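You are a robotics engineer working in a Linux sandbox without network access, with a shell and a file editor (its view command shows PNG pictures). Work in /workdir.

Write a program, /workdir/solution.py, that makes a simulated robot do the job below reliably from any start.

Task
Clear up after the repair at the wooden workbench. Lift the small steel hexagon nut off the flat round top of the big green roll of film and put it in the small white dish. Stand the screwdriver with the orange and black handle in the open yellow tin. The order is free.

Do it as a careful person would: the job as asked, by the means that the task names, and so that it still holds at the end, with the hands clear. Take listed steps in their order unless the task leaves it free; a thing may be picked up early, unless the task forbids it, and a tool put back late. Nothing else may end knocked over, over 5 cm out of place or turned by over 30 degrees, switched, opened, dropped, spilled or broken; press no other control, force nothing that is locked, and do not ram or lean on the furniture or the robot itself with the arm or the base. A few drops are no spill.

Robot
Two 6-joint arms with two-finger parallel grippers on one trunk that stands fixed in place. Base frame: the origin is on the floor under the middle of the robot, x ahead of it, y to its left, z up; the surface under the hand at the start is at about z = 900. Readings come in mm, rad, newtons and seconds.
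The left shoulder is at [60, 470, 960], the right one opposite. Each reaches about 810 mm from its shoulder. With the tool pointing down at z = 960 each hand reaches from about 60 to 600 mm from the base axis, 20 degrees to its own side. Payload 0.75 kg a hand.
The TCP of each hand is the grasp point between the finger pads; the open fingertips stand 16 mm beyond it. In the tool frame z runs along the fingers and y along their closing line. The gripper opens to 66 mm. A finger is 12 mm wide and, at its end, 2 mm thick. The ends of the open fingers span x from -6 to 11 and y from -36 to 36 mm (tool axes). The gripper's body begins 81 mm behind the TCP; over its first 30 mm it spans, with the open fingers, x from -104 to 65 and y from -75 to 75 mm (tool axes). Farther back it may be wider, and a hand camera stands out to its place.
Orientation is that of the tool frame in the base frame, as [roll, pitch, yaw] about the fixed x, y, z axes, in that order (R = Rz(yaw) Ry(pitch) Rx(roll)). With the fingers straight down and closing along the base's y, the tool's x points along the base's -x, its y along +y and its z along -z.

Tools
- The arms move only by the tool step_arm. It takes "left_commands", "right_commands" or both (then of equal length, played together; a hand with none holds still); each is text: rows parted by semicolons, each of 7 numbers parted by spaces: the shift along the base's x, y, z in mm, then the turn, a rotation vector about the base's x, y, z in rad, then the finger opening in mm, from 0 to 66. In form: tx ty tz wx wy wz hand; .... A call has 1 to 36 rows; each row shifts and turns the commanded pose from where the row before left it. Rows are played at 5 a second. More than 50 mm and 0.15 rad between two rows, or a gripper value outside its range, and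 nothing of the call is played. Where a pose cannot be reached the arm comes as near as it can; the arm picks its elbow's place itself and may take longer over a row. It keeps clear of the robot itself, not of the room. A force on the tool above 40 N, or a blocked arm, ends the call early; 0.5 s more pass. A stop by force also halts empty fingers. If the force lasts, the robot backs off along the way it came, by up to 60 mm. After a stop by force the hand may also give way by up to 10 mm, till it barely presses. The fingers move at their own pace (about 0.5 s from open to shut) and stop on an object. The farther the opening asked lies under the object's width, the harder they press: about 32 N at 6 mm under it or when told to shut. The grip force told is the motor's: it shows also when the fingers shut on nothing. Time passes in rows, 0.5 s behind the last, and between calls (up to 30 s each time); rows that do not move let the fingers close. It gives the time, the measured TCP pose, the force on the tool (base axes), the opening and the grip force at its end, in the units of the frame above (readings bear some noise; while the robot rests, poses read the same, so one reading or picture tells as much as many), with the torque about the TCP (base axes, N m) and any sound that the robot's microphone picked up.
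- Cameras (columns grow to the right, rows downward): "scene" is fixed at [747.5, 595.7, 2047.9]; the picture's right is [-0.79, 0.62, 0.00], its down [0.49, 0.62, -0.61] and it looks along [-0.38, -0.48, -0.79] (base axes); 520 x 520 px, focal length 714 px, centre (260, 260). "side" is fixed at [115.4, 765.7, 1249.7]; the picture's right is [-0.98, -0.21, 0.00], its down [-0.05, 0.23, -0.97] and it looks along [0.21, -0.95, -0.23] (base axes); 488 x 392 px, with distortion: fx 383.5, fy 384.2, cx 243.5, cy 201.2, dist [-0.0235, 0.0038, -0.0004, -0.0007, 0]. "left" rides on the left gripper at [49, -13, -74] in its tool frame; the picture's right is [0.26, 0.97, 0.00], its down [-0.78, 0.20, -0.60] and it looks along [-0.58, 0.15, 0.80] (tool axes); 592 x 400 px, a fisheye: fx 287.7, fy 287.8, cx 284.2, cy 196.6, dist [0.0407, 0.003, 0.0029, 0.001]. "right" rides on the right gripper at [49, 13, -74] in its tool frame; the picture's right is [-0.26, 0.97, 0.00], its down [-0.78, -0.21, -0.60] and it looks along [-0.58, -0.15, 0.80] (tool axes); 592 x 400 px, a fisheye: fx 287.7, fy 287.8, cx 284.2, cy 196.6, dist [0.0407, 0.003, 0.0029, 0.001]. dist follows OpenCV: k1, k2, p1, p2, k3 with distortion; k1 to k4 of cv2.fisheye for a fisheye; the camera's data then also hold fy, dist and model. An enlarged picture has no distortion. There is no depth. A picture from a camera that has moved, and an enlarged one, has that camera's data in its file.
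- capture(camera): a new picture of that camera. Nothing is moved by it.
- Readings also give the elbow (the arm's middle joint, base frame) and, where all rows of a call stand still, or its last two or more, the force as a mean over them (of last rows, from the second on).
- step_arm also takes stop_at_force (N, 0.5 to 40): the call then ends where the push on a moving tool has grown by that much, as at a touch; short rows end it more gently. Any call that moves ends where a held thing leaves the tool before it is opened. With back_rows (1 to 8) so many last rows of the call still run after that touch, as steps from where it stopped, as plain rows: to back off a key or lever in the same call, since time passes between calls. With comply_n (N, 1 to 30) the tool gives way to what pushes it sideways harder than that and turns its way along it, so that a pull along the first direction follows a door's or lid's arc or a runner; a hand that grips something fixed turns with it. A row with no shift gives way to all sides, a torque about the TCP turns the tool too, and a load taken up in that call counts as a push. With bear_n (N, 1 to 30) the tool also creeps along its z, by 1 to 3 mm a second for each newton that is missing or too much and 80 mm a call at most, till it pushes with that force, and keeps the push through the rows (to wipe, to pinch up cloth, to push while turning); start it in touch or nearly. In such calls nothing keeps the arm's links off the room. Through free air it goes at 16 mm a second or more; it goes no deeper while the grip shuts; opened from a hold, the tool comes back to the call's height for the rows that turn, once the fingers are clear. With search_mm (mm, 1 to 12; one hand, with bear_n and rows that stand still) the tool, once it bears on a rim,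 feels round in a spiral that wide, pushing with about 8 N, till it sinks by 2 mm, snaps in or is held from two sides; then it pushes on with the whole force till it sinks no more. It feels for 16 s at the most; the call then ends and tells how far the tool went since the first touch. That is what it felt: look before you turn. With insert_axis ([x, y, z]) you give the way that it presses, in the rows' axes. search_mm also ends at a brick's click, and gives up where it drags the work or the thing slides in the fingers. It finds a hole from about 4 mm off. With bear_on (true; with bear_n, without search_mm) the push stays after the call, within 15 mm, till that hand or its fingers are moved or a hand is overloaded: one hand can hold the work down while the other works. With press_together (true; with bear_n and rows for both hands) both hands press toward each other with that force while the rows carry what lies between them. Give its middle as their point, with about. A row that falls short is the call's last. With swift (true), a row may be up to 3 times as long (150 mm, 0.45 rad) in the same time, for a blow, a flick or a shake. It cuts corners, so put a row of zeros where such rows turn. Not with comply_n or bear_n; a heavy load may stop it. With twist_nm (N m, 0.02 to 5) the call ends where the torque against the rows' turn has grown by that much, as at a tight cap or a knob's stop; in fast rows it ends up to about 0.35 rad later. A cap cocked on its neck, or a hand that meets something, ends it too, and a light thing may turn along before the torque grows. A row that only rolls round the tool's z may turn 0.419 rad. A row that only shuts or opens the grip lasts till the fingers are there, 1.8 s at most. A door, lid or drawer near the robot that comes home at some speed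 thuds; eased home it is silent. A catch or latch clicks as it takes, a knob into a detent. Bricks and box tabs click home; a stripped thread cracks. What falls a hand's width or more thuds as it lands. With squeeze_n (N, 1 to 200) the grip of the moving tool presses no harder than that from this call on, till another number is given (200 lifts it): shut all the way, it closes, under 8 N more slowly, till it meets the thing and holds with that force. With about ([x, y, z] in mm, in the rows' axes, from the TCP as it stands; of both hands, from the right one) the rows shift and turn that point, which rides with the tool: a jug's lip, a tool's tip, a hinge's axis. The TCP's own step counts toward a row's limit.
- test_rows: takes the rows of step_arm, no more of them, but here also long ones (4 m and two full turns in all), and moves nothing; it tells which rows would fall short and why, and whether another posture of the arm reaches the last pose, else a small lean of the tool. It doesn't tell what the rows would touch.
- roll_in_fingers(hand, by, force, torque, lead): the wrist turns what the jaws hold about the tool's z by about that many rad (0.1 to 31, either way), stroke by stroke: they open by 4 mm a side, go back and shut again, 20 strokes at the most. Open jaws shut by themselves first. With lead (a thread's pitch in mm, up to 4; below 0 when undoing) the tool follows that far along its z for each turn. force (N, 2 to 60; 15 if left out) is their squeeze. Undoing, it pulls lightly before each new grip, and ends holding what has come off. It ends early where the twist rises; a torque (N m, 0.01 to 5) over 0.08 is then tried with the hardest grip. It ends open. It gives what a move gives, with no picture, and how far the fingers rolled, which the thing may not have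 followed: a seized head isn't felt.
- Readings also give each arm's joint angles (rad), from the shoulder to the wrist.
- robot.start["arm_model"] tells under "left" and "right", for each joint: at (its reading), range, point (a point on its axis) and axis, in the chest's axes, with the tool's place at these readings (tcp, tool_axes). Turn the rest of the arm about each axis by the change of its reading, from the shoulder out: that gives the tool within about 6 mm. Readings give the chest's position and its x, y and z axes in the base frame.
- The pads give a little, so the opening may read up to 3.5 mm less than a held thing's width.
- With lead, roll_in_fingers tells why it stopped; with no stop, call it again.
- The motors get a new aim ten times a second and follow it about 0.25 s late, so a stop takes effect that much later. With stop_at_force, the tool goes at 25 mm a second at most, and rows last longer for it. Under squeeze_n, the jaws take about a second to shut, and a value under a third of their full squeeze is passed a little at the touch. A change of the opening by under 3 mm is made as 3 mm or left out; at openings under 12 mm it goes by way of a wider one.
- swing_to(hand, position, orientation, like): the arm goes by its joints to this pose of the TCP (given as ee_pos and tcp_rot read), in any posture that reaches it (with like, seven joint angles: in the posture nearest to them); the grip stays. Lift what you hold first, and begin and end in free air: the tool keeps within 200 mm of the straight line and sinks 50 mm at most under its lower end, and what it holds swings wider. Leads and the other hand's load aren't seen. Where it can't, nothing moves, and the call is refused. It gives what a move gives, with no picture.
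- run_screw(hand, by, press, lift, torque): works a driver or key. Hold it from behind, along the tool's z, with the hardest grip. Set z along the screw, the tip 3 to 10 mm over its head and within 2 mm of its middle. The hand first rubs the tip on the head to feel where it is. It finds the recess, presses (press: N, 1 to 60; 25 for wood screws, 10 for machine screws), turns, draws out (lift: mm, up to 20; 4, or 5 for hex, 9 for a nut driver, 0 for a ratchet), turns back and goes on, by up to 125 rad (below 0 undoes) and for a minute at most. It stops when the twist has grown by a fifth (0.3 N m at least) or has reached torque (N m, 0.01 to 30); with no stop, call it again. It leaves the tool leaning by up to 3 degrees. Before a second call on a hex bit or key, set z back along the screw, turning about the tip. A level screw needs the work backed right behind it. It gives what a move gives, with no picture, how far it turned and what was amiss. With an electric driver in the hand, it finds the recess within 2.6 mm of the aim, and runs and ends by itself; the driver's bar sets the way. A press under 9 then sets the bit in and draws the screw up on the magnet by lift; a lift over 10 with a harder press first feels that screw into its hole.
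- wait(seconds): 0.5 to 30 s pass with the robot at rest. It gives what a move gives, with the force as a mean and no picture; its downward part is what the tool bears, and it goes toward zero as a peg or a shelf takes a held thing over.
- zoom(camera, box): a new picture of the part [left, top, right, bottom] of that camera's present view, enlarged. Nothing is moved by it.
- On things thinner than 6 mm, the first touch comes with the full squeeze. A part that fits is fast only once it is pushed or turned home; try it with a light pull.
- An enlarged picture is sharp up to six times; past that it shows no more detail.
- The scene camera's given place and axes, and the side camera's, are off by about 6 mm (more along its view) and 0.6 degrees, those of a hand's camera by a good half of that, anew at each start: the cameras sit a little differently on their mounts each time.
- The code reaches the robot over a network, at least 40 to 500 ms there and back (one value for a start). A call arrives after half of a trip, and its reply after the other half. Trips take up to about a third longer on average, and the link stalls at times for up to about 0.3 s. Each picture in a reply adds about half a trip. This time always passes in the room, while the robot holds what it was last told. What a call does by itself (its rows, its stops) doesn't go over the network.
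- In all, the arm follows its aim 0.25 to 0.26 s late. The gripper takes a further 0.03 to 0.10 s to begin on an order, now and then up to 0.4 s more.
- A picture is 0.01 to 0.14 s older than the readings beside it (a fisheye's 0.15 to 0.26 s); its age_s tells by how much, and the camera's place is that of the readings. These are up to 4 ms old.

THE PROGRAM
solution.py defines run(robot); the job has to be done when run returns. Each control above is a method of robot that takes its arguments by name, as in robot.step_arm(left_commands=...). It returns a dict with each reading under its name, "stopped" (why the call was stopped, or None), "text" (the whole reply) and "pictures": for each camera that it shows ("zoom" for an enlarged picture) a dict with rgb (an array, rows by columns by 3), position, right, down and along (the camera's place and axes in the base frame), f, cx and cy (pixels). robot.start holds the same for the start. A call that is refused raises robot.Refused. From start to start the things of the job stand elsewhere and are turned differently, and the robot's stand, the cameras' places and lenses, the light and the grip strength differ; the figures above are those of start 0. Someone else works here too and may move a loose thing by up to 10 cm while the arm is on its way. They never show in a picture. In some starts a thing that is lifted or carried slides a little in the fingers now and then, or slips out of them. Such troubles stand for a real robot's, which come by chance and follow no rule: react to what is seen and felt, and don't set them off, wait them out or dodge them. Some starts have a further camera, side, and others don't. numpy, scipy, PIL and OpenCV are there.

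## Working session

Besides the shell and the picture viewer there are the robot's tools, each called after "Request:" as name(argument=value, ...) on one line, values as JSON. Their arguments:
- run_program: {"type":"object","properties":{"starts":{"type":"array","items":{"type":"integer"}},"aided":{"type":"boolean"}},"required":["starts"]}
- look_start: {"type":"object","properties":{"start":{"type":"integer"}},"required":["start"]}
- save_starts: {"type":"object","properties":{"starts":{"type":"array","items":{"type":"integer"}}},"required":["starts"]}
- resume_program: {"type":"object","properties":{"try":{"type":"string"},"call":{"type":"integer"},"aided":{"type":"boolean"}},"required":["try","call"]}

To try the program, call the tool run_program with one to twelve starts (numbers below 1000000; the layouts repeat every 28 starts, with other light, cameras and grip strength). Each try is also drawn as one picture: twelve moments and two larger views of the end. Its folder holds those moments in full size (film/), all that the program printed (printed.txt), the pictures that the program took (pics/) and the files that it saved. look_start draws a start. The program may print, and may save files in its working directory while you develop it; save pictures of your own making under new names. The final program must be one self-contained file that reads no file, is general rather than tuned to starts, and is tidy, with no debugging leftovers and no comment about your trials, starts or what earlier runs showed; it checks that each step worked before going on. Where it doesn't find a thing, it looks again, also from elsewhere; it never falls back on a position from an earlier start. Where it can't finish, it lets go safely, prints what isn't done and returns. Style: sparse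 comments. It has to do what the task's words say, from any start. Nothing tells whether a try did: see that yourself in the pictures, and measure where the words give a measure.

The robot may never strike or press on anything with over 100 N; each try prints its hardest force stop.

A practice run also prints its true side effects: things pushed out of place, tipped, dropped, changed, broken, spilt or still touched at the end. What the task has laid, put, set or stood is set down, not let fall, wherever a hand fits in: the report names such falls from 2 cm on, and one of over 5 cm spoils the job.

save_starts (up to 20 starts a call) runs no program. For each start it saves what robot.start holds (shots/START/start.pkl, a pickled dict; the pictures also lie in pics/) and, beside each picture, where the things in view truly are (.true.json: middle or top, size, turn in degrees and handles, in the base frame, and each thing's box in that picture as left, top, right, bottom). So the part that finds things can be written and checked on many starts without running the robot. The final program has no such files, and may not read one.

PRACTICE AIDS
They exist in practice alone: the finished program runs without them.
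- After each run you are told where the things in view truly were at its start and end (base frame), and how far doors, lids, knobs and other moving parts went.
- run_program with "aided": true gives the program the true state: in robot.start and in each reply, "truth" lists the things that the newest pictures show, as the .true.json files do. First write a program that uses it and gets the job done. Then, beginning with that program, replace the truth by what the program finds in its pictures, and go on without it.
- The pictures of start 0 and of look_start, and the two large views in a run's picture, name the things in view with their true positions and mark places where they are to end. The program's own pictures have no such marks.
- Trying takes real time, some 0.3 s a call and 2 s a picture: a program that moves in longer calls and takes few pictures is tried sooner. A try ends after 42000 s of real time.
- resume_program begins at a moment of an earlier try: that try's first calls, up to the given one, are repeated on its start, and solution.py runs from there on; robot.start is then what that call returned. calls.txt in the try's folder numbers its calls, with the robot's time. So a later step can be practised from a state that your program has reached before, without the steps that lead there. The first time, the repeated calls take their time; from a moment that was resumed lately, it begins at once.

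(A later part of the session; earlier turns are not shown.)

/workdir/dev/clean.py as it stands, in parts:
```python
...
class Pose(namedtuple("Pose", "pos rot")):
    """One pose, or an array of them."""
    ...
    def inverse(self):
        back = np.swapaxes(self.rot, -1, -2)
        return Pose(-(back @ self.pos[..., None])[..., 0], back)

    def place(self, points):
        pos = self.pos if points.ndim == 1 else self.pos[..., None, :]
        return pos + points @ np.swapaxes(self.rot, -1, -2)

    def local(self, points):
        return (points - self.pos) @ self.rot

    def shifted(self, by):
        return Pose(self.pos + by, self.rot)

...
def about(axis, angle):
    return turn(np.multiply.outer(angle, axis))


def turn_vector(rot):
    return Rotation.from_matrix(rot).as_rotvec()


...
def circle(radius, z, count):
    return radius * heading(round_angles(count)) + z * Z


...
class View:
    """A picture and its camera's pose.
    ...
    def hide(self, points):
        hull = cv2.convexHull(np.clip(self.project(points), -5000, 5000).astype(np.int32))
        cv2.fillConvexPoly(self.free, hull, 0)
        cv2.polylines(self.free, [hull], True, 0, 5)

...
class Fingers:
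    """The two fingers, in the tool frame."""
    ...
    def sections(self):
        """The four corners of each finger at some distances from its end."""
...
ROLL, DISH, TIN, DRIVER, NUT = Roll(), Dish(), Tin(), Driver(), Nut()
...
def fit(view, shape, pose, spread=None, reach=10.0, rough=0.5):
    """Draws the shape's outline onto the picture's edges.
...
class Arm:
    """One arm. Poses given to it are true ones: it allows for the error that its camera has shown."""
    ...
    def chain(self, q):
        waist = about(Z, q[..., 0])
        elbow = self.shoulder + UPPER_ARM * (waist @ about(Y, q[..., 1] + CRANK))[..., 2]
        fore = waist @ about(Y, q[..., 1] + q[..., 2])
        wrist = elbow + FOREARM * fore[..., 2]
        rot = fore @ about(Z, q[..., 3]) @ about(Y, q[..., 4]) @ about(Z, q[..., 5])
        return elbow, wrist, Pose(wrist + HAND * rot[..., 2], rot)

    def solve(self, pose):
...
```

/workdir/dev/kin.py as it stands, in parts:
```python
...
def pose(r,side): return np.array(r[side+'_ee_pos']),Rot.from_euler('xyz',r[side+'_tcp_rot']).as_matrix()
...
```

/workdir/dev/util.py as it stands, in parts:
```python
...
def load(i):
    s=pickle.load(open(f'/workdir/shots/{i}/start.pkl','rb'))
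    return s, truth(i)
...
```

Request:
run_program(starts=[1,3], aided=true)

```text
start 1: the program ran to its end; ended at 143 s after 69 calls; force stops 0; side effects: none; picture: runs/015_start1/film.png
truly, at the start (base frame, mm): nut middle [485.0, 143.0, 1034.0], turned -90.0 degrees; oven dish top [305.0, 165.0, 904.0], turned 139.0 degrees; cross screwdriver middle [397.0, -33.0, 915.0], turned 173.0 degrees; tea tin middle [497.0, -211.0, 952.0], turned -66.0 degrees; drying dish middle [305.0, 165.0, 915.0], turned 139.0 degrees; hex key middle [450.0, -337.0, 902.0], turned -70.0 degrees; scrubbing brush middle [367.0, -700.0, 942.0], turned 0.0 degrees; rubber mallet middle [450.0, -487.0, 929.0], turned 0.0 degrees; film roll middle [550.0, 143.0, 965.0], turned -90.0 degrees; seal jaw middle [650.0, -457.0, 920.0], turned -96.0 degrees; pull wheel middle [650.0, -590.0, 930.0], turned -96.0 degrees
truly, at the end (base frame, mm): nut middle [485.0, 143.0, 1034.0], turned -90.0 degrees; oven dish top [305.0, 165.0, 904.0], turned 139.0 degrees; cross screwdriver middle [397.0, -33.0, 915.0], turned 173.0 degrees; tea tin middle [497.0, -211.0, 952.0], turned -66.0 degrees; hex key middle [450.0, -337.0, 902.0], turned -70.0 degrees; drying dish middle [305.0, 165.0, 915.0], turned 139.0 degrees; rubber mallet middle [450.0, -487.0, 929.0], turned 0.0 degrees
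  1.  4. -1. -5.] w 66.0
[112.9] #23 sight right - False | film 1.00/0.22 tin 0.94/0.72 dish 0.91/0.81 scre 0.91/0.91 | E [-0.8 -0.7  0. ] 1.4 | at  err  tcp [ 346.5 -145.7 1132.9]
[114.4]   swing right to [53.  5. 77. -8. 84. 34.] left [ 0.4 -1.5  0.3] lag [-6. 34.  2.  4.  2. -7.] w 66.0
[114.4] #24 sight right - False | film 0.83/0.15 tin 0.97/0.65 dish 1.00/0.46 scre 0.92/0.82 | E [-0.9 -0.7  0. ] 1.2 | at  err  tcp [ 343.1 -144.5 1108.7]
[119.3]   swing right to [ 21.  -2.  76.  18.  95. -53.] left [-0.4 -0.5  0.4] lag [  5.  26.  16. -11.  -9.   1.] w 66.0
[119.3] #25 sight right - False | tin 0.97/0.98 scre 0.94/0.87 | E [-0.5  0.4  0. ] 1.6 | at  err  tcp [ 390.6 -279.7 1159.5]
[124.6]   swing right to [  56.    6.   60.  -25.   89. -136.] left [ 0.3 -1.6 -1.8] lag [-7.  4. 15. 11.  1. -4.] w 66.0
[124.6] #26 sight right - False | tin 0.92/1.00 scre 0.96/1.00 | E [-0.2 -0.9  0. ] 7.5 | at  err  tcp [ 380.  -153.5 1212.9]
[127.2]   swing right to [  62.   -4.   89.  -36.   70. -120.] left [-0.4 -0.3  5.3] lag [ -5.  28.   0.  12.   4. -12.] w 66.0
[127.2] #27 sight right - False | film 0.99/1.00 tin 0.98/0.97 scre 0.97/1.00 | E [ 0.7 -0.5  0. ] 7.0 | at  err  tcp [ 352.7 -151.1 1153.8]
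[128.7]   swing right to [  63.   -6.   83.  -35.   77. -126.] left [ 0.7 -0.3 -4.2] lag [-5. 29. 13.  6. -2. -3.] w 66.0
[128.7] #28 sight right - False | tin 0.96/0.99 scre 0.96/1.00 | E [ 0.9 -1.4  0. ] 6.3 | at  err  tcp [ 340.4 -161.  1184.9]
[131.0]   swing right to [  78.   -1.   86.  -52.   87. -100.] left [-0.2  1.5  4.6] lag [-4. -1. -1. 12. -7. -9.] w 66.0
[131.0] #29 sight right - False | tin 0.97/1.00 scre 0.95/1.00 | E [ 1.3 -2.1  0. ] 4.9 | at  err  tcp [ 289.  -134.2 1175.8]
[134.0]   swing right to [  57.  -21.  101.  -27.   60. -143.] left [-1.6 -0.4  7.9] lag [ 2. 27. -6.  4.  7. -1.] w 66.0
[134.0] #30 sight right - False | tin 0.97/0.93 scre 0.94/0.97 | E [ 0.6 -0.9  0. ] 4.4 | at  err  tcp [ 326.4 -202.6 1190.7]
[137.2]   swing right to [  64.   18.   59.  -38.   96. -105.] left [ 0.4 -0.5 -1.9] lag [-6.  3. 16. 14. -6. -9.] w 66.0
[137.2] #31 sight right - False | film 0.98/0.66 tin 0.92/0.82 dish 0.24/0.61 scre 0.99/1.00 | E [ 0.5 -1.3  0. ] 5.4 | at  err  tcp [ 371.2 -112.8 1141.7]
[142.9]   swing right to [ 43.   9.  51.   1. 113.  -4.] left [-1.   0.8 -2.3] lag [  7.  27.  28.  -9. -12.  -5.] w 66.0
[142.9] #32 sight right - False | tin 0.93/0.89 scre 0.96/0.96 | E [-1.2 -1.1  0. ] 3.3 | at  err  tcp [ 343.2 -200.1 1198.3]
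cpu 3 clock 142.9

start 3: the program ran to its end; ended at 125 s after 69 calls; force stops 0; side effects: none; picture: runs/015_start3/film.png
truly, at the start (base frame, mm): nut middle [433.0, 180.0, 1034.0], turned -90.0 degrees; oven dish top [289.0, 183.0, 904.0], turned -111.0 degrees; cross screwdriver middle [304.0, -26.0, 915.0], turned -75.0 degrees; tea tin middle [532.0, -89.0, 952.0], turned 11.0 degrees; drying dish middle [289.0, 183.0, 915.0], turned -111.0 degrees; rubber mallet middle [398.0, -450.0, 929.0], turned 0.0 degrees; hex key middle [398.0, -300.0, 902.0], turned -70.0 degrees; scrubbing brush middle [367.0, -700.0, 942.0], turned 0.0 degrees; film roll middle [498.0, 180.0, 965.0], turned -90.0 degrees; seal jaw middle [598.0, -420.0, 920.0], turned -96.0 degrees; pull wheel middle [650.0, -590.0, 930.0], turned -96.0 degrees
truly, at the end (base frame, mm): nut middle [433.0, 180.0, 1034.0], turned -90.0 degrees; oven dish top [289.0, 183.0, 904.0], turned -111.0 degrees; cross screwdriver middle [304.0, -26.0, 915.0], turned -75.0 degrees; tea tin middle [532.0, -89.0, 952.0], turned 11.0 degrees; hex key middle [398.0, -300.0, 902.0], turned -70.0 degrees; rubber mallet middle [398.0, -450.0, 929.0], turned 0.0 degrees; drying dish middle [289.0, 183.0, 915.0], turned -111.0 degrees; film roll middle [498.0, 180.0, 965.0], turned -90.0 degrees; seal jaw middle [598.0, -420.0, 920.0], turned -96.0 degrees
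 at  err  tcp [ 346.5 -208.9 1161.7]
[101.8]   swing right to [  65.   21.   36.  -28.  104. -134.] left [-0.3 -1.   1. ] lag [-3.  6.  4.  6.  6. -1.] w 66.0
[101.8] #24 sight right - False | film 0.99/0.95 tin 0.94/0.74 dish 0.20/0.85 scre 0.90/1.00 | E [ 0.6 -0.5  0. ] 4.5 | at  err  tcp [ 337.2  -84.8 1217.1]
[104.5]   swing right to [  73.    6.   76.  -40.   80. -114.] left [0.1 0.2 2.4] lag [ -5.  40. -13.  16.  16. -14.] w 66.0
[104.5] #25 sight right - False | film 0.92/0.93 tin 0.92/0.70 dish 0.57/1.00 scre 0.89/0.93 | E [ 0.3 -0.3  0. ] 6.7 | at  err  tcp [ 310.5  -82.4 1156.1]
[105.9]   swing right to [  74.    4.   72.  -39.   84. -118.] left [-1.9 -0.1 -1.1] lag [ 3. 36. -1.  6. 13.  0.] w 66.0
[105.9] #26 sight right - False | film 0.97/1.00 tin 0.96/0.79 dish 0.31/1.00 scre 0.88/1.00 | E [ 0.1 -0.1  0. ] 6.6 | at  err  tcp [ 295.1  -92.8 1191.3]
[108.7]   swing right to [  56.    7.   68.  -14.   76. -154.] left [-1.4  0.7  0.9] lag [ 7. 10. -1. -7. 14. 10.] w 66.0
[108.7] #27 sight right - False | film 0.86/0.50 tin 0.94/0.76 dish 1.00/1.00 scre 0.81/0.60 | E [-0.2 -0.8  0. ] 7.4 | at  err  tcp [ 367.8  -94.3 1164.1]
[112.3]   swing right to [ 86.  11.  71. -53.  94. -97.] left [0.5 1.1 4.2] lag [-5.  2. -6. 14. -6. -9.] w 66.0
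[112.3] #28 sight right - False | film 0.97/0.94 tin 0.94/0.84 dish 0.42/0.44 scre 0.96/1.00 | E [ 0.3 -0.2  0. ] 5.3 | at  err  tcp [ 246.2  -66.4 1177. ]
[114.6]   swing right to [  72.  -13.   95.  -38.   65. -127.] left [-1.4 -0.5  6. ] lag [ 1. 31. -8.  8. 11.  1.] w 66.0
[114.6] #29 sight right - False | tin 0.97/1.00 dish 1.00/0.54 scre 0.92/0.73 | E [ 0.2 -2.1  0. ] 4.3 | at  err  tcp [ 284.3 -134.9 1190.8]
[116.6]   swing right to [  82.   -6.   90.  -49.   78. -108.] left [-0.5 -0.6 -2.1] lag [ 0.  0.  6. 10.  3. -8.] w 66.0
[116.6] #30 sight right - False | tin 0.92/0.84 dish 0.41/1.00 scre 0.92/0.82 | E [-0.  -2.1  0. ] 2.9 | at  err  tcp [ 254.5 -112.  1175.5]
[119.0]   swing right to [  65.  -10.   89.  -27.   66. -140.] left [-1.6 -0.5  2.9] lag [ 8. 32.  0. -7. 14.  7.] w 66.0
[119.0] #31 sight right - False | tin 0.95/0.85 dish 0.95/0.78 scre 0.93/0.66 | E [-0.4 -2.   0. ] 3.3 | at  err  tcp [ 306.1 -131.6 1190.7]
[124.9]   swing right to [ 42.  11.  62.   9.  98. -32.] left [-0.4  0.2  1.2] lag [ 1.  4.  8.  1.  0. -2.] w 66.0
[124.9] #32 sight right - False | film 0.85/1.00 tin 0.85/0.64 dish 0.80/0.37 scre 0.90/0.65 | E [ 0.4 -1.3  0. ] 5.8 | at  err  tcp [ 361.9 -155.6 1144.2]
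cpu 3 clock 124.9
```

```bash
cd /workdir/dev && cat vis.py && cat > t_err.py <<'EOF'
from vis import *
import pickle, sys
np.set_printoptions(precision=1, suppress=True, linewidth=220)
def world(T):
    I=np.eye(3); d=T['cross screwdriver']
    return {DISH:Pose(np.r_[T['oven dish']['top'][:2],900.],I),TIN:Pose(np.r_[T['tea tin']['centre'][:2],900.],I),ROLL:Pose(np.r_[T['film roll']['centre'][:2],900.],I),
      DRIVER:Pose(np.array(d['centre'],float)+.5*Z,about(Z,np.radians(d['yaw']))@about(Y,np.pi/2))}
class Group:
    spread=[12,12,12,.08,.08,.08]
    def __init__(s,things,origin): s.things=things; s.o=origin
    def outline(s,eye):
        out=[]
        for sh,p in s.things.items():
            p=p.shifted(-s.o)
            for c,a,b,d in sh.outline(p.local(eye)): out.append((c,p.place(a),b@p.rot.T,d@p.rot.T))
        return out
def true_tool(e,things):
    mount=Pose(*e['mount']); rd=Pose(*e['reading'])
    v=View(e['picture'],rd@mount)
    for finger in Fingers(e['width']).sections():
        for k in range(len(finger)-1): v.hide(rd.place(finger[k:k+2].reshape(-1,3)))
    if e['load'] and e['load'][0]=='screwdriver':
        lp=rd@Pose(*e['load'][1]); things={k:p for k,p in things.items() if k is not DRIVER}
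        for a,b,r in ((-104,2,19),(0,102,4)): v.hide(lp.place(np.vstack([circle(r,z,12) for z in (a,b)])))
    g=Group(things,rd.pos); best=None
    for reach in (8,16):
        f=fit(v,g,Pose(rd.pos,np.eye(3)),reach=reach); f=fit(v,g,f.pose,reach=4)
        if best is None or f.support>best.support: best=f
    f=best
    # world appears moved by f.pose about rd.pos -> the tool is moved by the inverse
    W=Pose(f.pose.pos-f.pose.rot@rd.pos,f.pose.rot).inverse()
    return W@rd,f
if __name__=='__main__':
  for run in sys.argv[1:]:
    L=pickle.load(open(f'../runs/{run}/log.pkl','rb')); rows=[]
    class R: start=load(1)[0]
    arms={s:Arm(R,s) for s in('left','right')}
    for k,e in enumerate(L):
        tool,f=true_tool(e,world(e['truth'])); rd=Pose(*e['reading']); q=arms[e['side']].solve(rd)
        E=np.degrees(turn_vector(tool.rot@rd.rot.T)); dp=tool.pos-rd.pos
        print(k,e['side'][0],np.degrees(q).round(),f'{f.support:.2f} {f.seen:.2f} E',E,'dp',dp,'| est',np.degrees(turn_vector(e['error_after'][1]))[:2],round(e['error_after'][0][2],1))
        rows.append((e['side'],q,E,dp,f.support))
    pickle.dump(rows,open(f'/tmp/err_{run}.pkl','wb'))
EOF
python3 t_err.py 015_start1 015_start3; python3 t_err.py 014_start1 | tail -14
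```

```text
import sys; sys.path.insert(0,'/workdir')
from clean import *
from util import load,truth,grid
import pickle,glob,json,time
np.set_printoptions(precision=2,suppress=True,linewidth=200)
def overlay(view,shape,f,im=None,sc=1,col=(0,0,255)):
    if im is None: im=cv2.resize(view.picture['rgb'][:,:,::-1],None,fx=sc,fy=sc,interpolation=cv2.INTER_CUBIC)
    at=view.correction(f.error).inverse()@f.pose
    for p in shape.outline(at.local(view.pose.pos)):
        for u in view.project(at.place(p[1])):
            if np.abs(u).max()<3000: cv2.circle(im,tuple(int(v) for v in u*sc),1,col,-1)
    return im
SHAPES=dict(roll=ROLL,dish=DISH,tin=TIN,sd=DRIVER)
0 l [-67.   3.  78.  18.  92. -70.] 0.93 0.77 E [-0.8  1.  -0.4] dp [-4.  -3.   0.4] | est [-0.9  0.7] -1.1
1 l [ -36.    3.   65.   -9.   90. -155.] 0.92 0.50 E [-1.6 -0.7 -0.3] dp [-2.7 -1.1  3.9] | est [-1.2 -0.8] 3.8
2 l [ -14.   -9.   85.  -35.   84. -121.] 0.89 0.67 E [-1.9 -0.8  0.2] dp [-0.3  2.   5. ] | est [-1.3 -1.1] 5.6
3 l [ -10.  -31.  113.  -41.   67. -123.] 0.91 0.68 E [-1.4 -0.8  0.6] dp [0.4 2.6 5.5] | est [-1.3 -1. ] 5.4
4 l [-13.  18.  59. -43. 105. -94.] 0.90 0.64 E [-2.5 -0.9  0.5] dp [0.4 2.3 3.7] | est [-2. -1.] 4.9
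5 l [-11.  17.  64. -46. 103. -91.] 0.81 0.67 E [-2.5 -0.9  0.4] dp [1.4 2.6 3.3] | est [-1.7 -1.2] 5.0
6 l [ -36.   25.   41.  -17.  110. -111.] 0.96 0.32 E [-2.  -0.6 -0.4] dp [-2.1 -0.9  2.7] | est [-1.8 -0.5] 3.5
7 l [-57.  14.  55.   6. 109. -57.] 0.96 0.73 E [-1.2  0.6 -0.4] dp [-2.5 -3.8  2.2] | est [-1.4  0.3] 0.8
8 l [ -39.   19.   48.   -9.  103. -138.] 0.93 0.34 E [-1.6 -0.5 -0.4] dp [-1.6 -1.6  1.7] | est [-1.4 -0.4] 1.7
9 l [ -23.  -30.  108.  -25.   62. -143.] 0.92 0.68 E [-1.3 -0.4  0.1] dp [-0.4  1.8  4.7] | est [-1.2 -0.8] 4.4
10 l [ -35.    4.   56.   -9.   96. -161.] 0.94 0.56 E [-1.4 -0.8 -0.3] dp [-2.7 -1.1  3.9] | est [-1.3 -0.9] 4.1
11 l [-69.  -1.  83.  18.  91. -65.] 0.96 0.73 E [-0.8  0.9 -0.4] dp [-4.3 -3.4  0.9] | est [-0.9  0.6] -0.8
12 l [ -33.   13.   57.  -17.   97. -126.] 0.91 0.37 E [-2.  -0.5 -0.4] dp [-1.4  0.   3.2] | est [-1.5 -0.6] 3.1
13 l [-49.   1.  67.   1. 107.  -8.] 0.92 0.71 E [-1.2  0.1 -0.5] dp [-3.3 -2.4  0.7] | est [-1.4  0. ] 0.3
14 l [-39.   3.  69.  -2. 104.  37.] 0.91 0.82 E [-1.3  0.  -0.5] dp [-1.7 -0.4  1.8] | est [-1.4 -0.2] 1.7
15 l [-76.   1.  76.  43.  99. 100.] 0.93 0.74 E [ 0.   0.8 -0.9] dp [-2.  -2.7 -1.5] | est [-0.2  0.6] -0.9
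16 r [  57.   -8.   94.  -30.   62. -133.] 0.97 0.85 E [ 0.1  0.1 -2.8] dp [-0.6  1.5  7.4] | est [ 0.4 -0.4] 5.1
17 r [  74.  -13.   94.  -47.   76. -113.] 0.96 0.87 E [ 1.2 -0.5 -2.9] dp [-2.2  0.6  7.4] | est [ 1.3 -1.6] 5.1
18 r [ 39.  -5.  85.   4.  84. -14.] 0.94 0.77 E [-1.   0.8 -2.8] dp [-2.2 -1.6  3.5] | est [-2.9  7.6] 14.7
19 r [  64.  -15.  116.  -60.   47. -101.] 0.98 0.84 E [ 1.1 -0.1 -2.3] dp [-1.5  2.4  8.9] | est [ 0.9 -0.5] 7.7
20 r [  51.   23.   41.  -21.  102. -131.] 0.95 0.81 E [-0.4 -0.  -3.3] dp [-0.4  0.6  5.6] | est [-0.5 -0.3] 6.2
21 r [ 31.  12.  65.  10.  95. -49.] 0.98 0.81 E [-1.5  0.7 -2.6] dp [-1.7 -2.3  3.2] | est [-1.6  0.3] 3.2
22 r [51.  7. 68. -5. 92. 28.] 0.95 0.61 E [-1.2 -0.1 -3. ] dp [-1.7  1.3  2.6] | est [-0.8 -0.7] 1.4
23 r [53.  5. 77. -8. 84. 33.] 0.96 0.49 E [-1.1 -0.1 -3. ] dp [-0.8  2.3  3.3] | est [-0.9 -0.7] 1.2
24 r [ 21.  -2.  76.  17.  94. -53.] 0.99 0.82 E [-1.2  1.4 -2.6] dp [-2.5 -3.2  3. ] | est [-0.5  0.4] 1.6
25 r [  55.    6.   61.  -24.   89. -137.] 0.96 0.88 E [ 0.1 -0.1 -3.2] dp [-1.3  0.2  6.2] | est [-0.2 -0.9] 7.5
26 r [  62.   -4.   89.  -36.   71. -120.] 0.96 0.87 E [ 0.5 -0.4 -2.9] dp [-0.8  1.   6.7] | est [ 0.7 -0.5] 7.0
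27 r [  63.   -6.   84.  -35.   76. -125.] 0.96 0.87 E [ 0.6 -0.4 -2.9] dp [-1.7  1.   7.1] | est [ 0.9 -1.4] 6.3
28 r [  78.   -2.   86.  -51.   86. -101.] 0.95 0.85 E [ 1.5 -1.2 -2.7] dp [-2.5  1.   6.7] | est [ 1.3 -2.1] 4.9
29 r [  57.  -21.  100.  -27.   60. -143.] 0.97 0.86 E [ 0.2  0.  -2.7] dp [-2.9  1.   6.3] | est [ 0.6 -0.9] 4.4
30 r [  64.   18.   59.  -38.   96. -105.] 0.97 0.75 E [ 0.5 -1.1 -3. ] dp [-1.4  0.3  5.3] | est [ 0.5 -1.3] 5.4
31 r [ 43.   8.  53.   1. 112.  -4.] 0.97 0.79 E [-1.4  0.2 -3.4] dp [-3.7  0.1  5.8] | est [-1.2 -1.1] 3.3
0 l [-71.  -5.  89.  18.  92. -74.] 0.96 0.49 E [ 2.  -8.8  1.5] dp [  8.5 -10.2   9.9] | est [ 0.2 -4.9] 7.9
1 l [ -33.   -4.   74.  -14.   92. -154.] 0.83 0.59 E [ 6.3 -4.7  3.9] dp [ 5.4 -0.9 -4.7] | est [ 6.8 -4.6] -3.2
2 l [  -5.  -16.   93.  -46.   89. -116.] 0.90 0.61 E [8.2 0.4 2.3] dp [ -0.9   0.5 -20. ] | est [8.5 0.4] -18.1
3 l [   7.  -39.  117.  -56.   78. -114.] 0.92 0.66 E [7.5 2.5 1.4] dp [ -2.1   0.8 -22.5] | est [7.7 2.6] -20.9
4 l [ -7.   7.  73. -50. 103. -86.] 0.90 0.59 E [9.  0.5 2. ] dp [ -2.2  -4.1 -22.5] | est [9.3 0.7] -20.7
5 l [ -4.   7.  79. -55. 103. -82.] 0.89 0.60 E [9.6 1.5 0.9] dp [ -5.   -6.1 -24.9] | est [10.3  1.4] -22.4
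6 l [-46.   4.  58.  -8. 113. -22.] 0.95 0.78 E [ 5.8 -5.6  5.5] dp [ 6.5 -6.1 -3.1] | est [6.8 1. ] -14.5
7 l [-75.  11.  64.  39. 112.  75.] 0.95 0.75 E [ 0.5 -9.9  2.4] dp [  3.  -11.5  16.1] | est [5.9 2.2] -2.4
8 l [-53. -13.  88.  15.  80. 138.] 0.94 0.68 E [ 3.5 -7.2  2.6] dp [ 8.4 -5.8  7.2] | est [ 3.1 -7.1] 8.8
9 l [ -5.   2.  76. -27. 111.  93.] 0.89 0.70 E [ 9.9 -0.4  2.3] dp [  2.1   2.5 -11.5] | est [ 9.1 -7.4] -2.5
10 l [-65. -15.  82.  23.  93. 116.] 0.97 0.78 E [ 1.9 -7.1  4. ] dp [13.2 -8.3  9.9] | est [ 1.5 -7.9] 10.9
11 l [-42.  -3.  82.  -7. 101.   6.] 0.98 0.62 E [ 7.  -6.4  2.8] dp [ 9.1 -1.5 -3.5] | est [ 6.4 -6.4] -2.3
12 l [-44. -10.  80.  -9. 104.  -8.] 0.97 0.80 E [ 6.4 -5.9  4.1] dp [ 9.9 -2.  -4. ] | est [ 6.1 -6.1] -3.6
13 l [-32.  -6.  80. -13. 103.  40.] 0.93 0.79 E [ 7.8 -4.7  3.5] dp [ 8.2  1.5 -5.1] | est [ 7.6 -5. ] -4.5
14 l [-78.  -9.  83.  36.  98.  94.] 0.97 0.84 E [-0.2 -9.1  2.3] dp [  7.5 -11.2  15.7] | est [-0.4 -9.4] 14.9
15 l [-75.  -2.  88.  35.  96.  93.] 0.94 0.66 E [ 0.5 -9.8  0.5] dp [  7.8 -14.2  16.8] | est [  0.2 -10. ] 17.0
16 r [ 18.  24.  47.  49.  99. 107.] 0.88 0.59 E [-0.5 -1.5 -0.2] dp [-3.1  1.3  4.6] | est [ 1.1 -1.8] 1.8
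17 r [ 36.   6.  67.  21.  78. 146.] 0.93 0.62 E [-0.2 -1.9  0.2] dp [-5.1  1.4  7.8] | est [ 0.2 -2.4] 6.9
18 r [ 40.  23.  36.  17.  97. 153.] 0.88 0.59 E [-0.4 -1.7  0.3] dp [-5.6  3.4  7.5] | est [-0.  -2.2] 6.2
19 r [ 37.  22.  40.  21.  95. 146.] 0.87 0.58 E [-0.4 -1.6  0.2] dp [-3.7  3.4  7.8] | est [-0.  -2.3] 6.4
20 r [ 61.  18.  53.  -6. 100.  37.] 0.96 0.78 E [ 1.2 -1.2  1. ] dp [-2.7  0.7  1.8] | est [ 0.3 -0.7] 5.9
21 r [ 64.  13.  66. -11.  90.  43.] 0.91 0.70 E [ 1.  -0.9  1.1] dp [-2.4  1.4  3.3] | est [ 0.7 -1.7] 2.7
22 r [ 36.  -2.  75.  13.  93. -39.] 0.94 0.80 E [ 0.8 -1.1  0.7] dp [-0.4 -0.8  1. ] | est [ 1.5 -2.4] -0.1
23 r [  65.   21.   36.  -27.  104. -134.] 0.94 0.80 E [ 0.6 -0.8  0.7] dp [-3.4 -1.2  4.2] | est [ 0.6 -0.5] 4.5
24 r [  73.    6.   75.  -39.   81. -114.] 0.93 0.76 E [ 0.6 -0.6  1. ] dp [-3.6  0.5  4.2] | est [ 0.3 -0.3] 6.7
25 r [  75.    4.   72.  -39.   84. -118.] 0.94 0.83 E [ 0.5 -0.5  0.9] dp [-2.9 -0.1  2.5] | est [ 0.1 -0.1] 6.6
26 r [  56.    8.   68.  -14.   76. -154.] 0.89 0.65 E [-0.  -1.2  0.6] dp [-4.4  1.8  6.3] | est [-0.2 -0.8] 7.4
27 r [ 86.  10.  70. -52.  94. -98.] 0.96 0.83 E [ 0.7 -0.5  1.1] dp [-3.6 -0.4  1.5] | est [ 0.3 -0.2] 5.3
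28 r [  72.  -14.   94.  -38.   66. -127.] 0.98 0.81 E [ 0.4 -0.9  1. ] dp [-3.2 -0.5  4.1] | est [ 0.2 -2.1] 4.3
29 r [  82.   -6.   90.  -48.   78. -108.] 0.97 0.80 E [ 0.7 -0.4  1.3] dp [-2.1 -1.2  2.1] | est [-0.  -2.1] 2.9
30 r [  66.  -10.   88.  -27.   67. -139.] 0.97 0.72 E [ 0.  -0.8  0.6] dp [-3.8 -1.1  2.4] | est [-0.4 -2. ] 3.3
31 r [ 42.  11.  62.   9.  98. -32.] 0.94 0.74 E [ 0.8 -1.4  1. ] dp [-2.5 -0.6  2.9] | est [ 0.4 -1.3] 5.8
13 l [ -39.    2.   81.  -14.   95. -101.] 0.99 0.17 E [-3.1 -1.  -0.2] dp [-3.9  2.1 -1.8] | est [-0.6 -0.3] -2.2
14 l [-49.  -2.  88. -15.  92. -96.] 0.93 0.31 E [-4.3  2.2 -0.2] dp [5.7 5.8 0.2] | est [-1.1  0.1] -3.0
15 r [ 21.  14.  54.  13.  95. 145.] 0.91 0.58 E [-2.1  1.5 -2.8] dp [1.1 1.4 8.1] | est [-2.6  0.5] 7.9
16 r [ 47.  26.  52.  12.  89. 138.] 0.96 0.37 E [-1.6 -0.1 -2.2] dp [-1.6 -0.5 -0.6] | est [-3.1  3. ] 5.3
17 r [  50.   28.   59.   -4.   76. -124.] 0.84 0.44 E [-0.7  0.6 -2.7] dp [-0.1 -1.2  3.3] | est [-3.1  3.5] 3.9
18 r [  50.   33.   64.   -4.   66. -124.] 0.81 0.35 E [ 0.5  1.8 -2.3] dp [-0.3 -1.5  2.3] | est [-3.   3.8] 3.4
19 r [  50.   36.   65.   -5.   62. -123.] 0.80 0.34 E [ 0.6  2.1 -2. ] dp [-1.6 -0.9  2.1] | est [-2.8  4. ] 3.0
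20 r [  50.   36.   64.   -5.   62. -122.] 0.80 0.34 E [ 0.6  1.8 -1.9] dp [-1.6 -0.8  1.8] | est [-2.7  3.8] 2.8
21 r [  50.   31.   57.   -5.   76. -123.] 1.00 0.10 E [-0.9 -0.2 -2.4] dp [ 0.6 -1.   1.6] | est [-2.7  3.8] 2.8
22 r [ 51.  19.  72. -82.  86. -86.] 1.00 0.07 E [ 1.8 -1.3 -0. ] dp [-0.3  1.8 12.1] | est [-3.   3.9] 4.5
23 r [ 49.  19.  76. -83.  85. -84.] 0.95 0.07 E [ 2.1 -1.1 -0.1] dp [ 0.5  1.  12.3] | est [-2.2  4.5] 6.0
24 r [ 50.  20.  85. -85.  85. -73.] 1.00 0.06 E [ 2.6 -0.9 -0. ] dp [ 0.   1.3 11.4] | est [-1.8  5.1] 7.3
25 r [ 51.  24.  91. -87.  85. -62.] 0.88 0.06 E [-0.2  6.2 -0.7] dp [ 6.9  5.9 12.8] | est [-1.8  5.1] 7.3
26 r [ 63.  26.  90. -82.  96. -62.] 0.50 0.49 E [  0.9  -3.8 -16.6] dp [ 8.4 23.   5.4] | est [ 1.3 -3.5] 5.7
```

```bash
cd /workdir/dev && cat > t_err2.py <<'EOF'
from vis import *
class R: start=load(1)[0]
arms={s:Arm(R,s) for s in('left','right')}
def J(a,q):
    p=a.chain(q)[2]; n=a.chain(q+1e-5*np.eye(6))[2]
    return np.hstack([(n.pos-p.pos),turn_vector(n.rot@p.rot.T)]).T/1e-5,p
for run in sys.argv[1:]:
    rows=pickle.load(open(f'/tmp/err_{run}.pkl','rb'))
    for side in('left','right'):
        a=arms[side]; rr=[r for r in rows if r[0]==side and r[4]>.85]
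        for mode in ('q','q+cam','q+cam+base'):
            A=[];b=[]
            for _,q,E,dp,s in rr:
                j,p=J(a,q); W=np.diag([1,1,1,250,250,250])
                cols=[j]
                if 'cam' in mode: cols+= [np.vstack([np.zeros((3,3)),p.rot])]
                if 'base' in mode: cols+=[np.vstack([np.eye(3),np.zeros((3,3))])/500]
                A.append(W@np.hstack(cols)); b.append(W@np.r_[dp,np.radians(E)])
            A=np.vstack(A);b=np.concatenate(b); n=A.shape[1]
            pr=np.diag([1/.2]*6+[1/.007]*(n-6))
            x=np.linalg.lstsq(np.vstack([A,pr]),np.r_[b,np.zeros(n)],rcond=None)[0]
            res=(b-A@x).reshape(-1,6)
            print(run,side,mode,'dq',np.degrees(x[:6]),np.degrees(x[6:9]),x[9:]*500,'rms mm',res[:,:3].std(0),'deg',np.degrees(res[:,3:].std(0)/250),'mean',res.mean(0)[:3])
EOF
python3 t_err2.py 015_start1 015_start3
```

```text
015_start1 left q dq [ 0.36 -0.62  0.5  -1.31 -0.92  0.52] [] [] rms mm [0.88 2.13 0.99] deg [0.37 0.25 0.11] mean [-0.98  0.37 -0.04]
015_start1 left q+cam dq [ 0.28 -0.54  0.38 -1.17 -0.77  0.45] [0.14 0.29 0.  ] [] rms mm [0.91 2.14 0.96] deg [0.3  0.23 0.12] mean [-0.9   0.45 -0.02]
015_start1 left q+cam+base dq [ 0.28 -0.54  0.38 -1.17 -0.77  0.45] [0.14 0.29 0.  ] [-0.  0. -0.] rms mm [0.91 2.14 0.96] deg [0.3  0.23 0.12] mean [-0.9   0.45 -0.02]
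015_start1 right q dq [ 0.81  0.72 -1.72 -1.46  2.13  3.1 ] [] [] rms mm [1.69 1.34 1.22] deg [0.29 0.23 0.24] mean [-0.43  0.36  0.69]
015_start1 right q+cam dq [ 0.91  0.65 -1.58 -1.66  1.99  3.22] [-0.21 -0.28  0.  ] [] rms mm [1.62 1.32 1.26] deg [0.18 0.23 0.27] mean [-0.28  0.26  0.67]
015_start1 right q+cam+base dq [ 0.91  0.65 -1.58 -1.66  1.99  3.22] [-0.21 -0.28  0.  ] [-0.  0.  0.] rms mm [1.62 1.32 1.26] deg [0.18 0.23 0.27] mean [-0.28  0.26  0.67]
015_start3 left q dq [-3.85  0.98 -1.05  9.14 -0.62 -4.32] [] [] rms mm [1.91 1.6  1.67] deg [0.5  0.55 0.21] mean [-1.29 -2.1   0.14]
015_start3 left q+cam dq [-3.98  0.95 -1.05  9.26 -0.67 -4.4 ] [ 0.53  0.23 -0.01] [] rms mm [1.93 1.7  1.83] deg [0.51 0.54 0.17] mean [-1.02 -1.75 -0.01]
015_start3 left q+cam+base dq [-3.98  0.95 -1.05  9.26 -0.67 -4.4 ] [ 0.53  0.23 -0.01] [-0. -0. -0.] rms mm [1.93 1.7  1.83] deg [0.51 0.54 0.17] mean [-1.02 -1.75 -0.01]
015_start3 right q dq [ 0.52 -0.95  0.68 -0.44 -0.8  -0.36] [] [] rms mm [1.01 1.11 1.99] deg [0.46 0.3  0.2 ] mean [-0.16  0.06 -0.39]
015_start3 right q+cam dq [ 0.57 -1.06  0.87 -0.5  -1.01 -0.3 ] [-0.33 -0.36 -0.  ] [] rms mm [1.02 1.11 1.98] deg [0.29 0.19 0.15] mean [ 0.05 -0.11 -0.43]
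015_start3 right q+cam+base dq [ 0.57 -1.06  0.87 -0.5  -1.01 -0.3 ] [-0.33 -0.36 -0.  ] [ 0. -0. -0.] rms mm [1.02 1.11 1.98] deg [0.29 0.19 0.15] mean [ 0.05 -0.11 -0.43]
```

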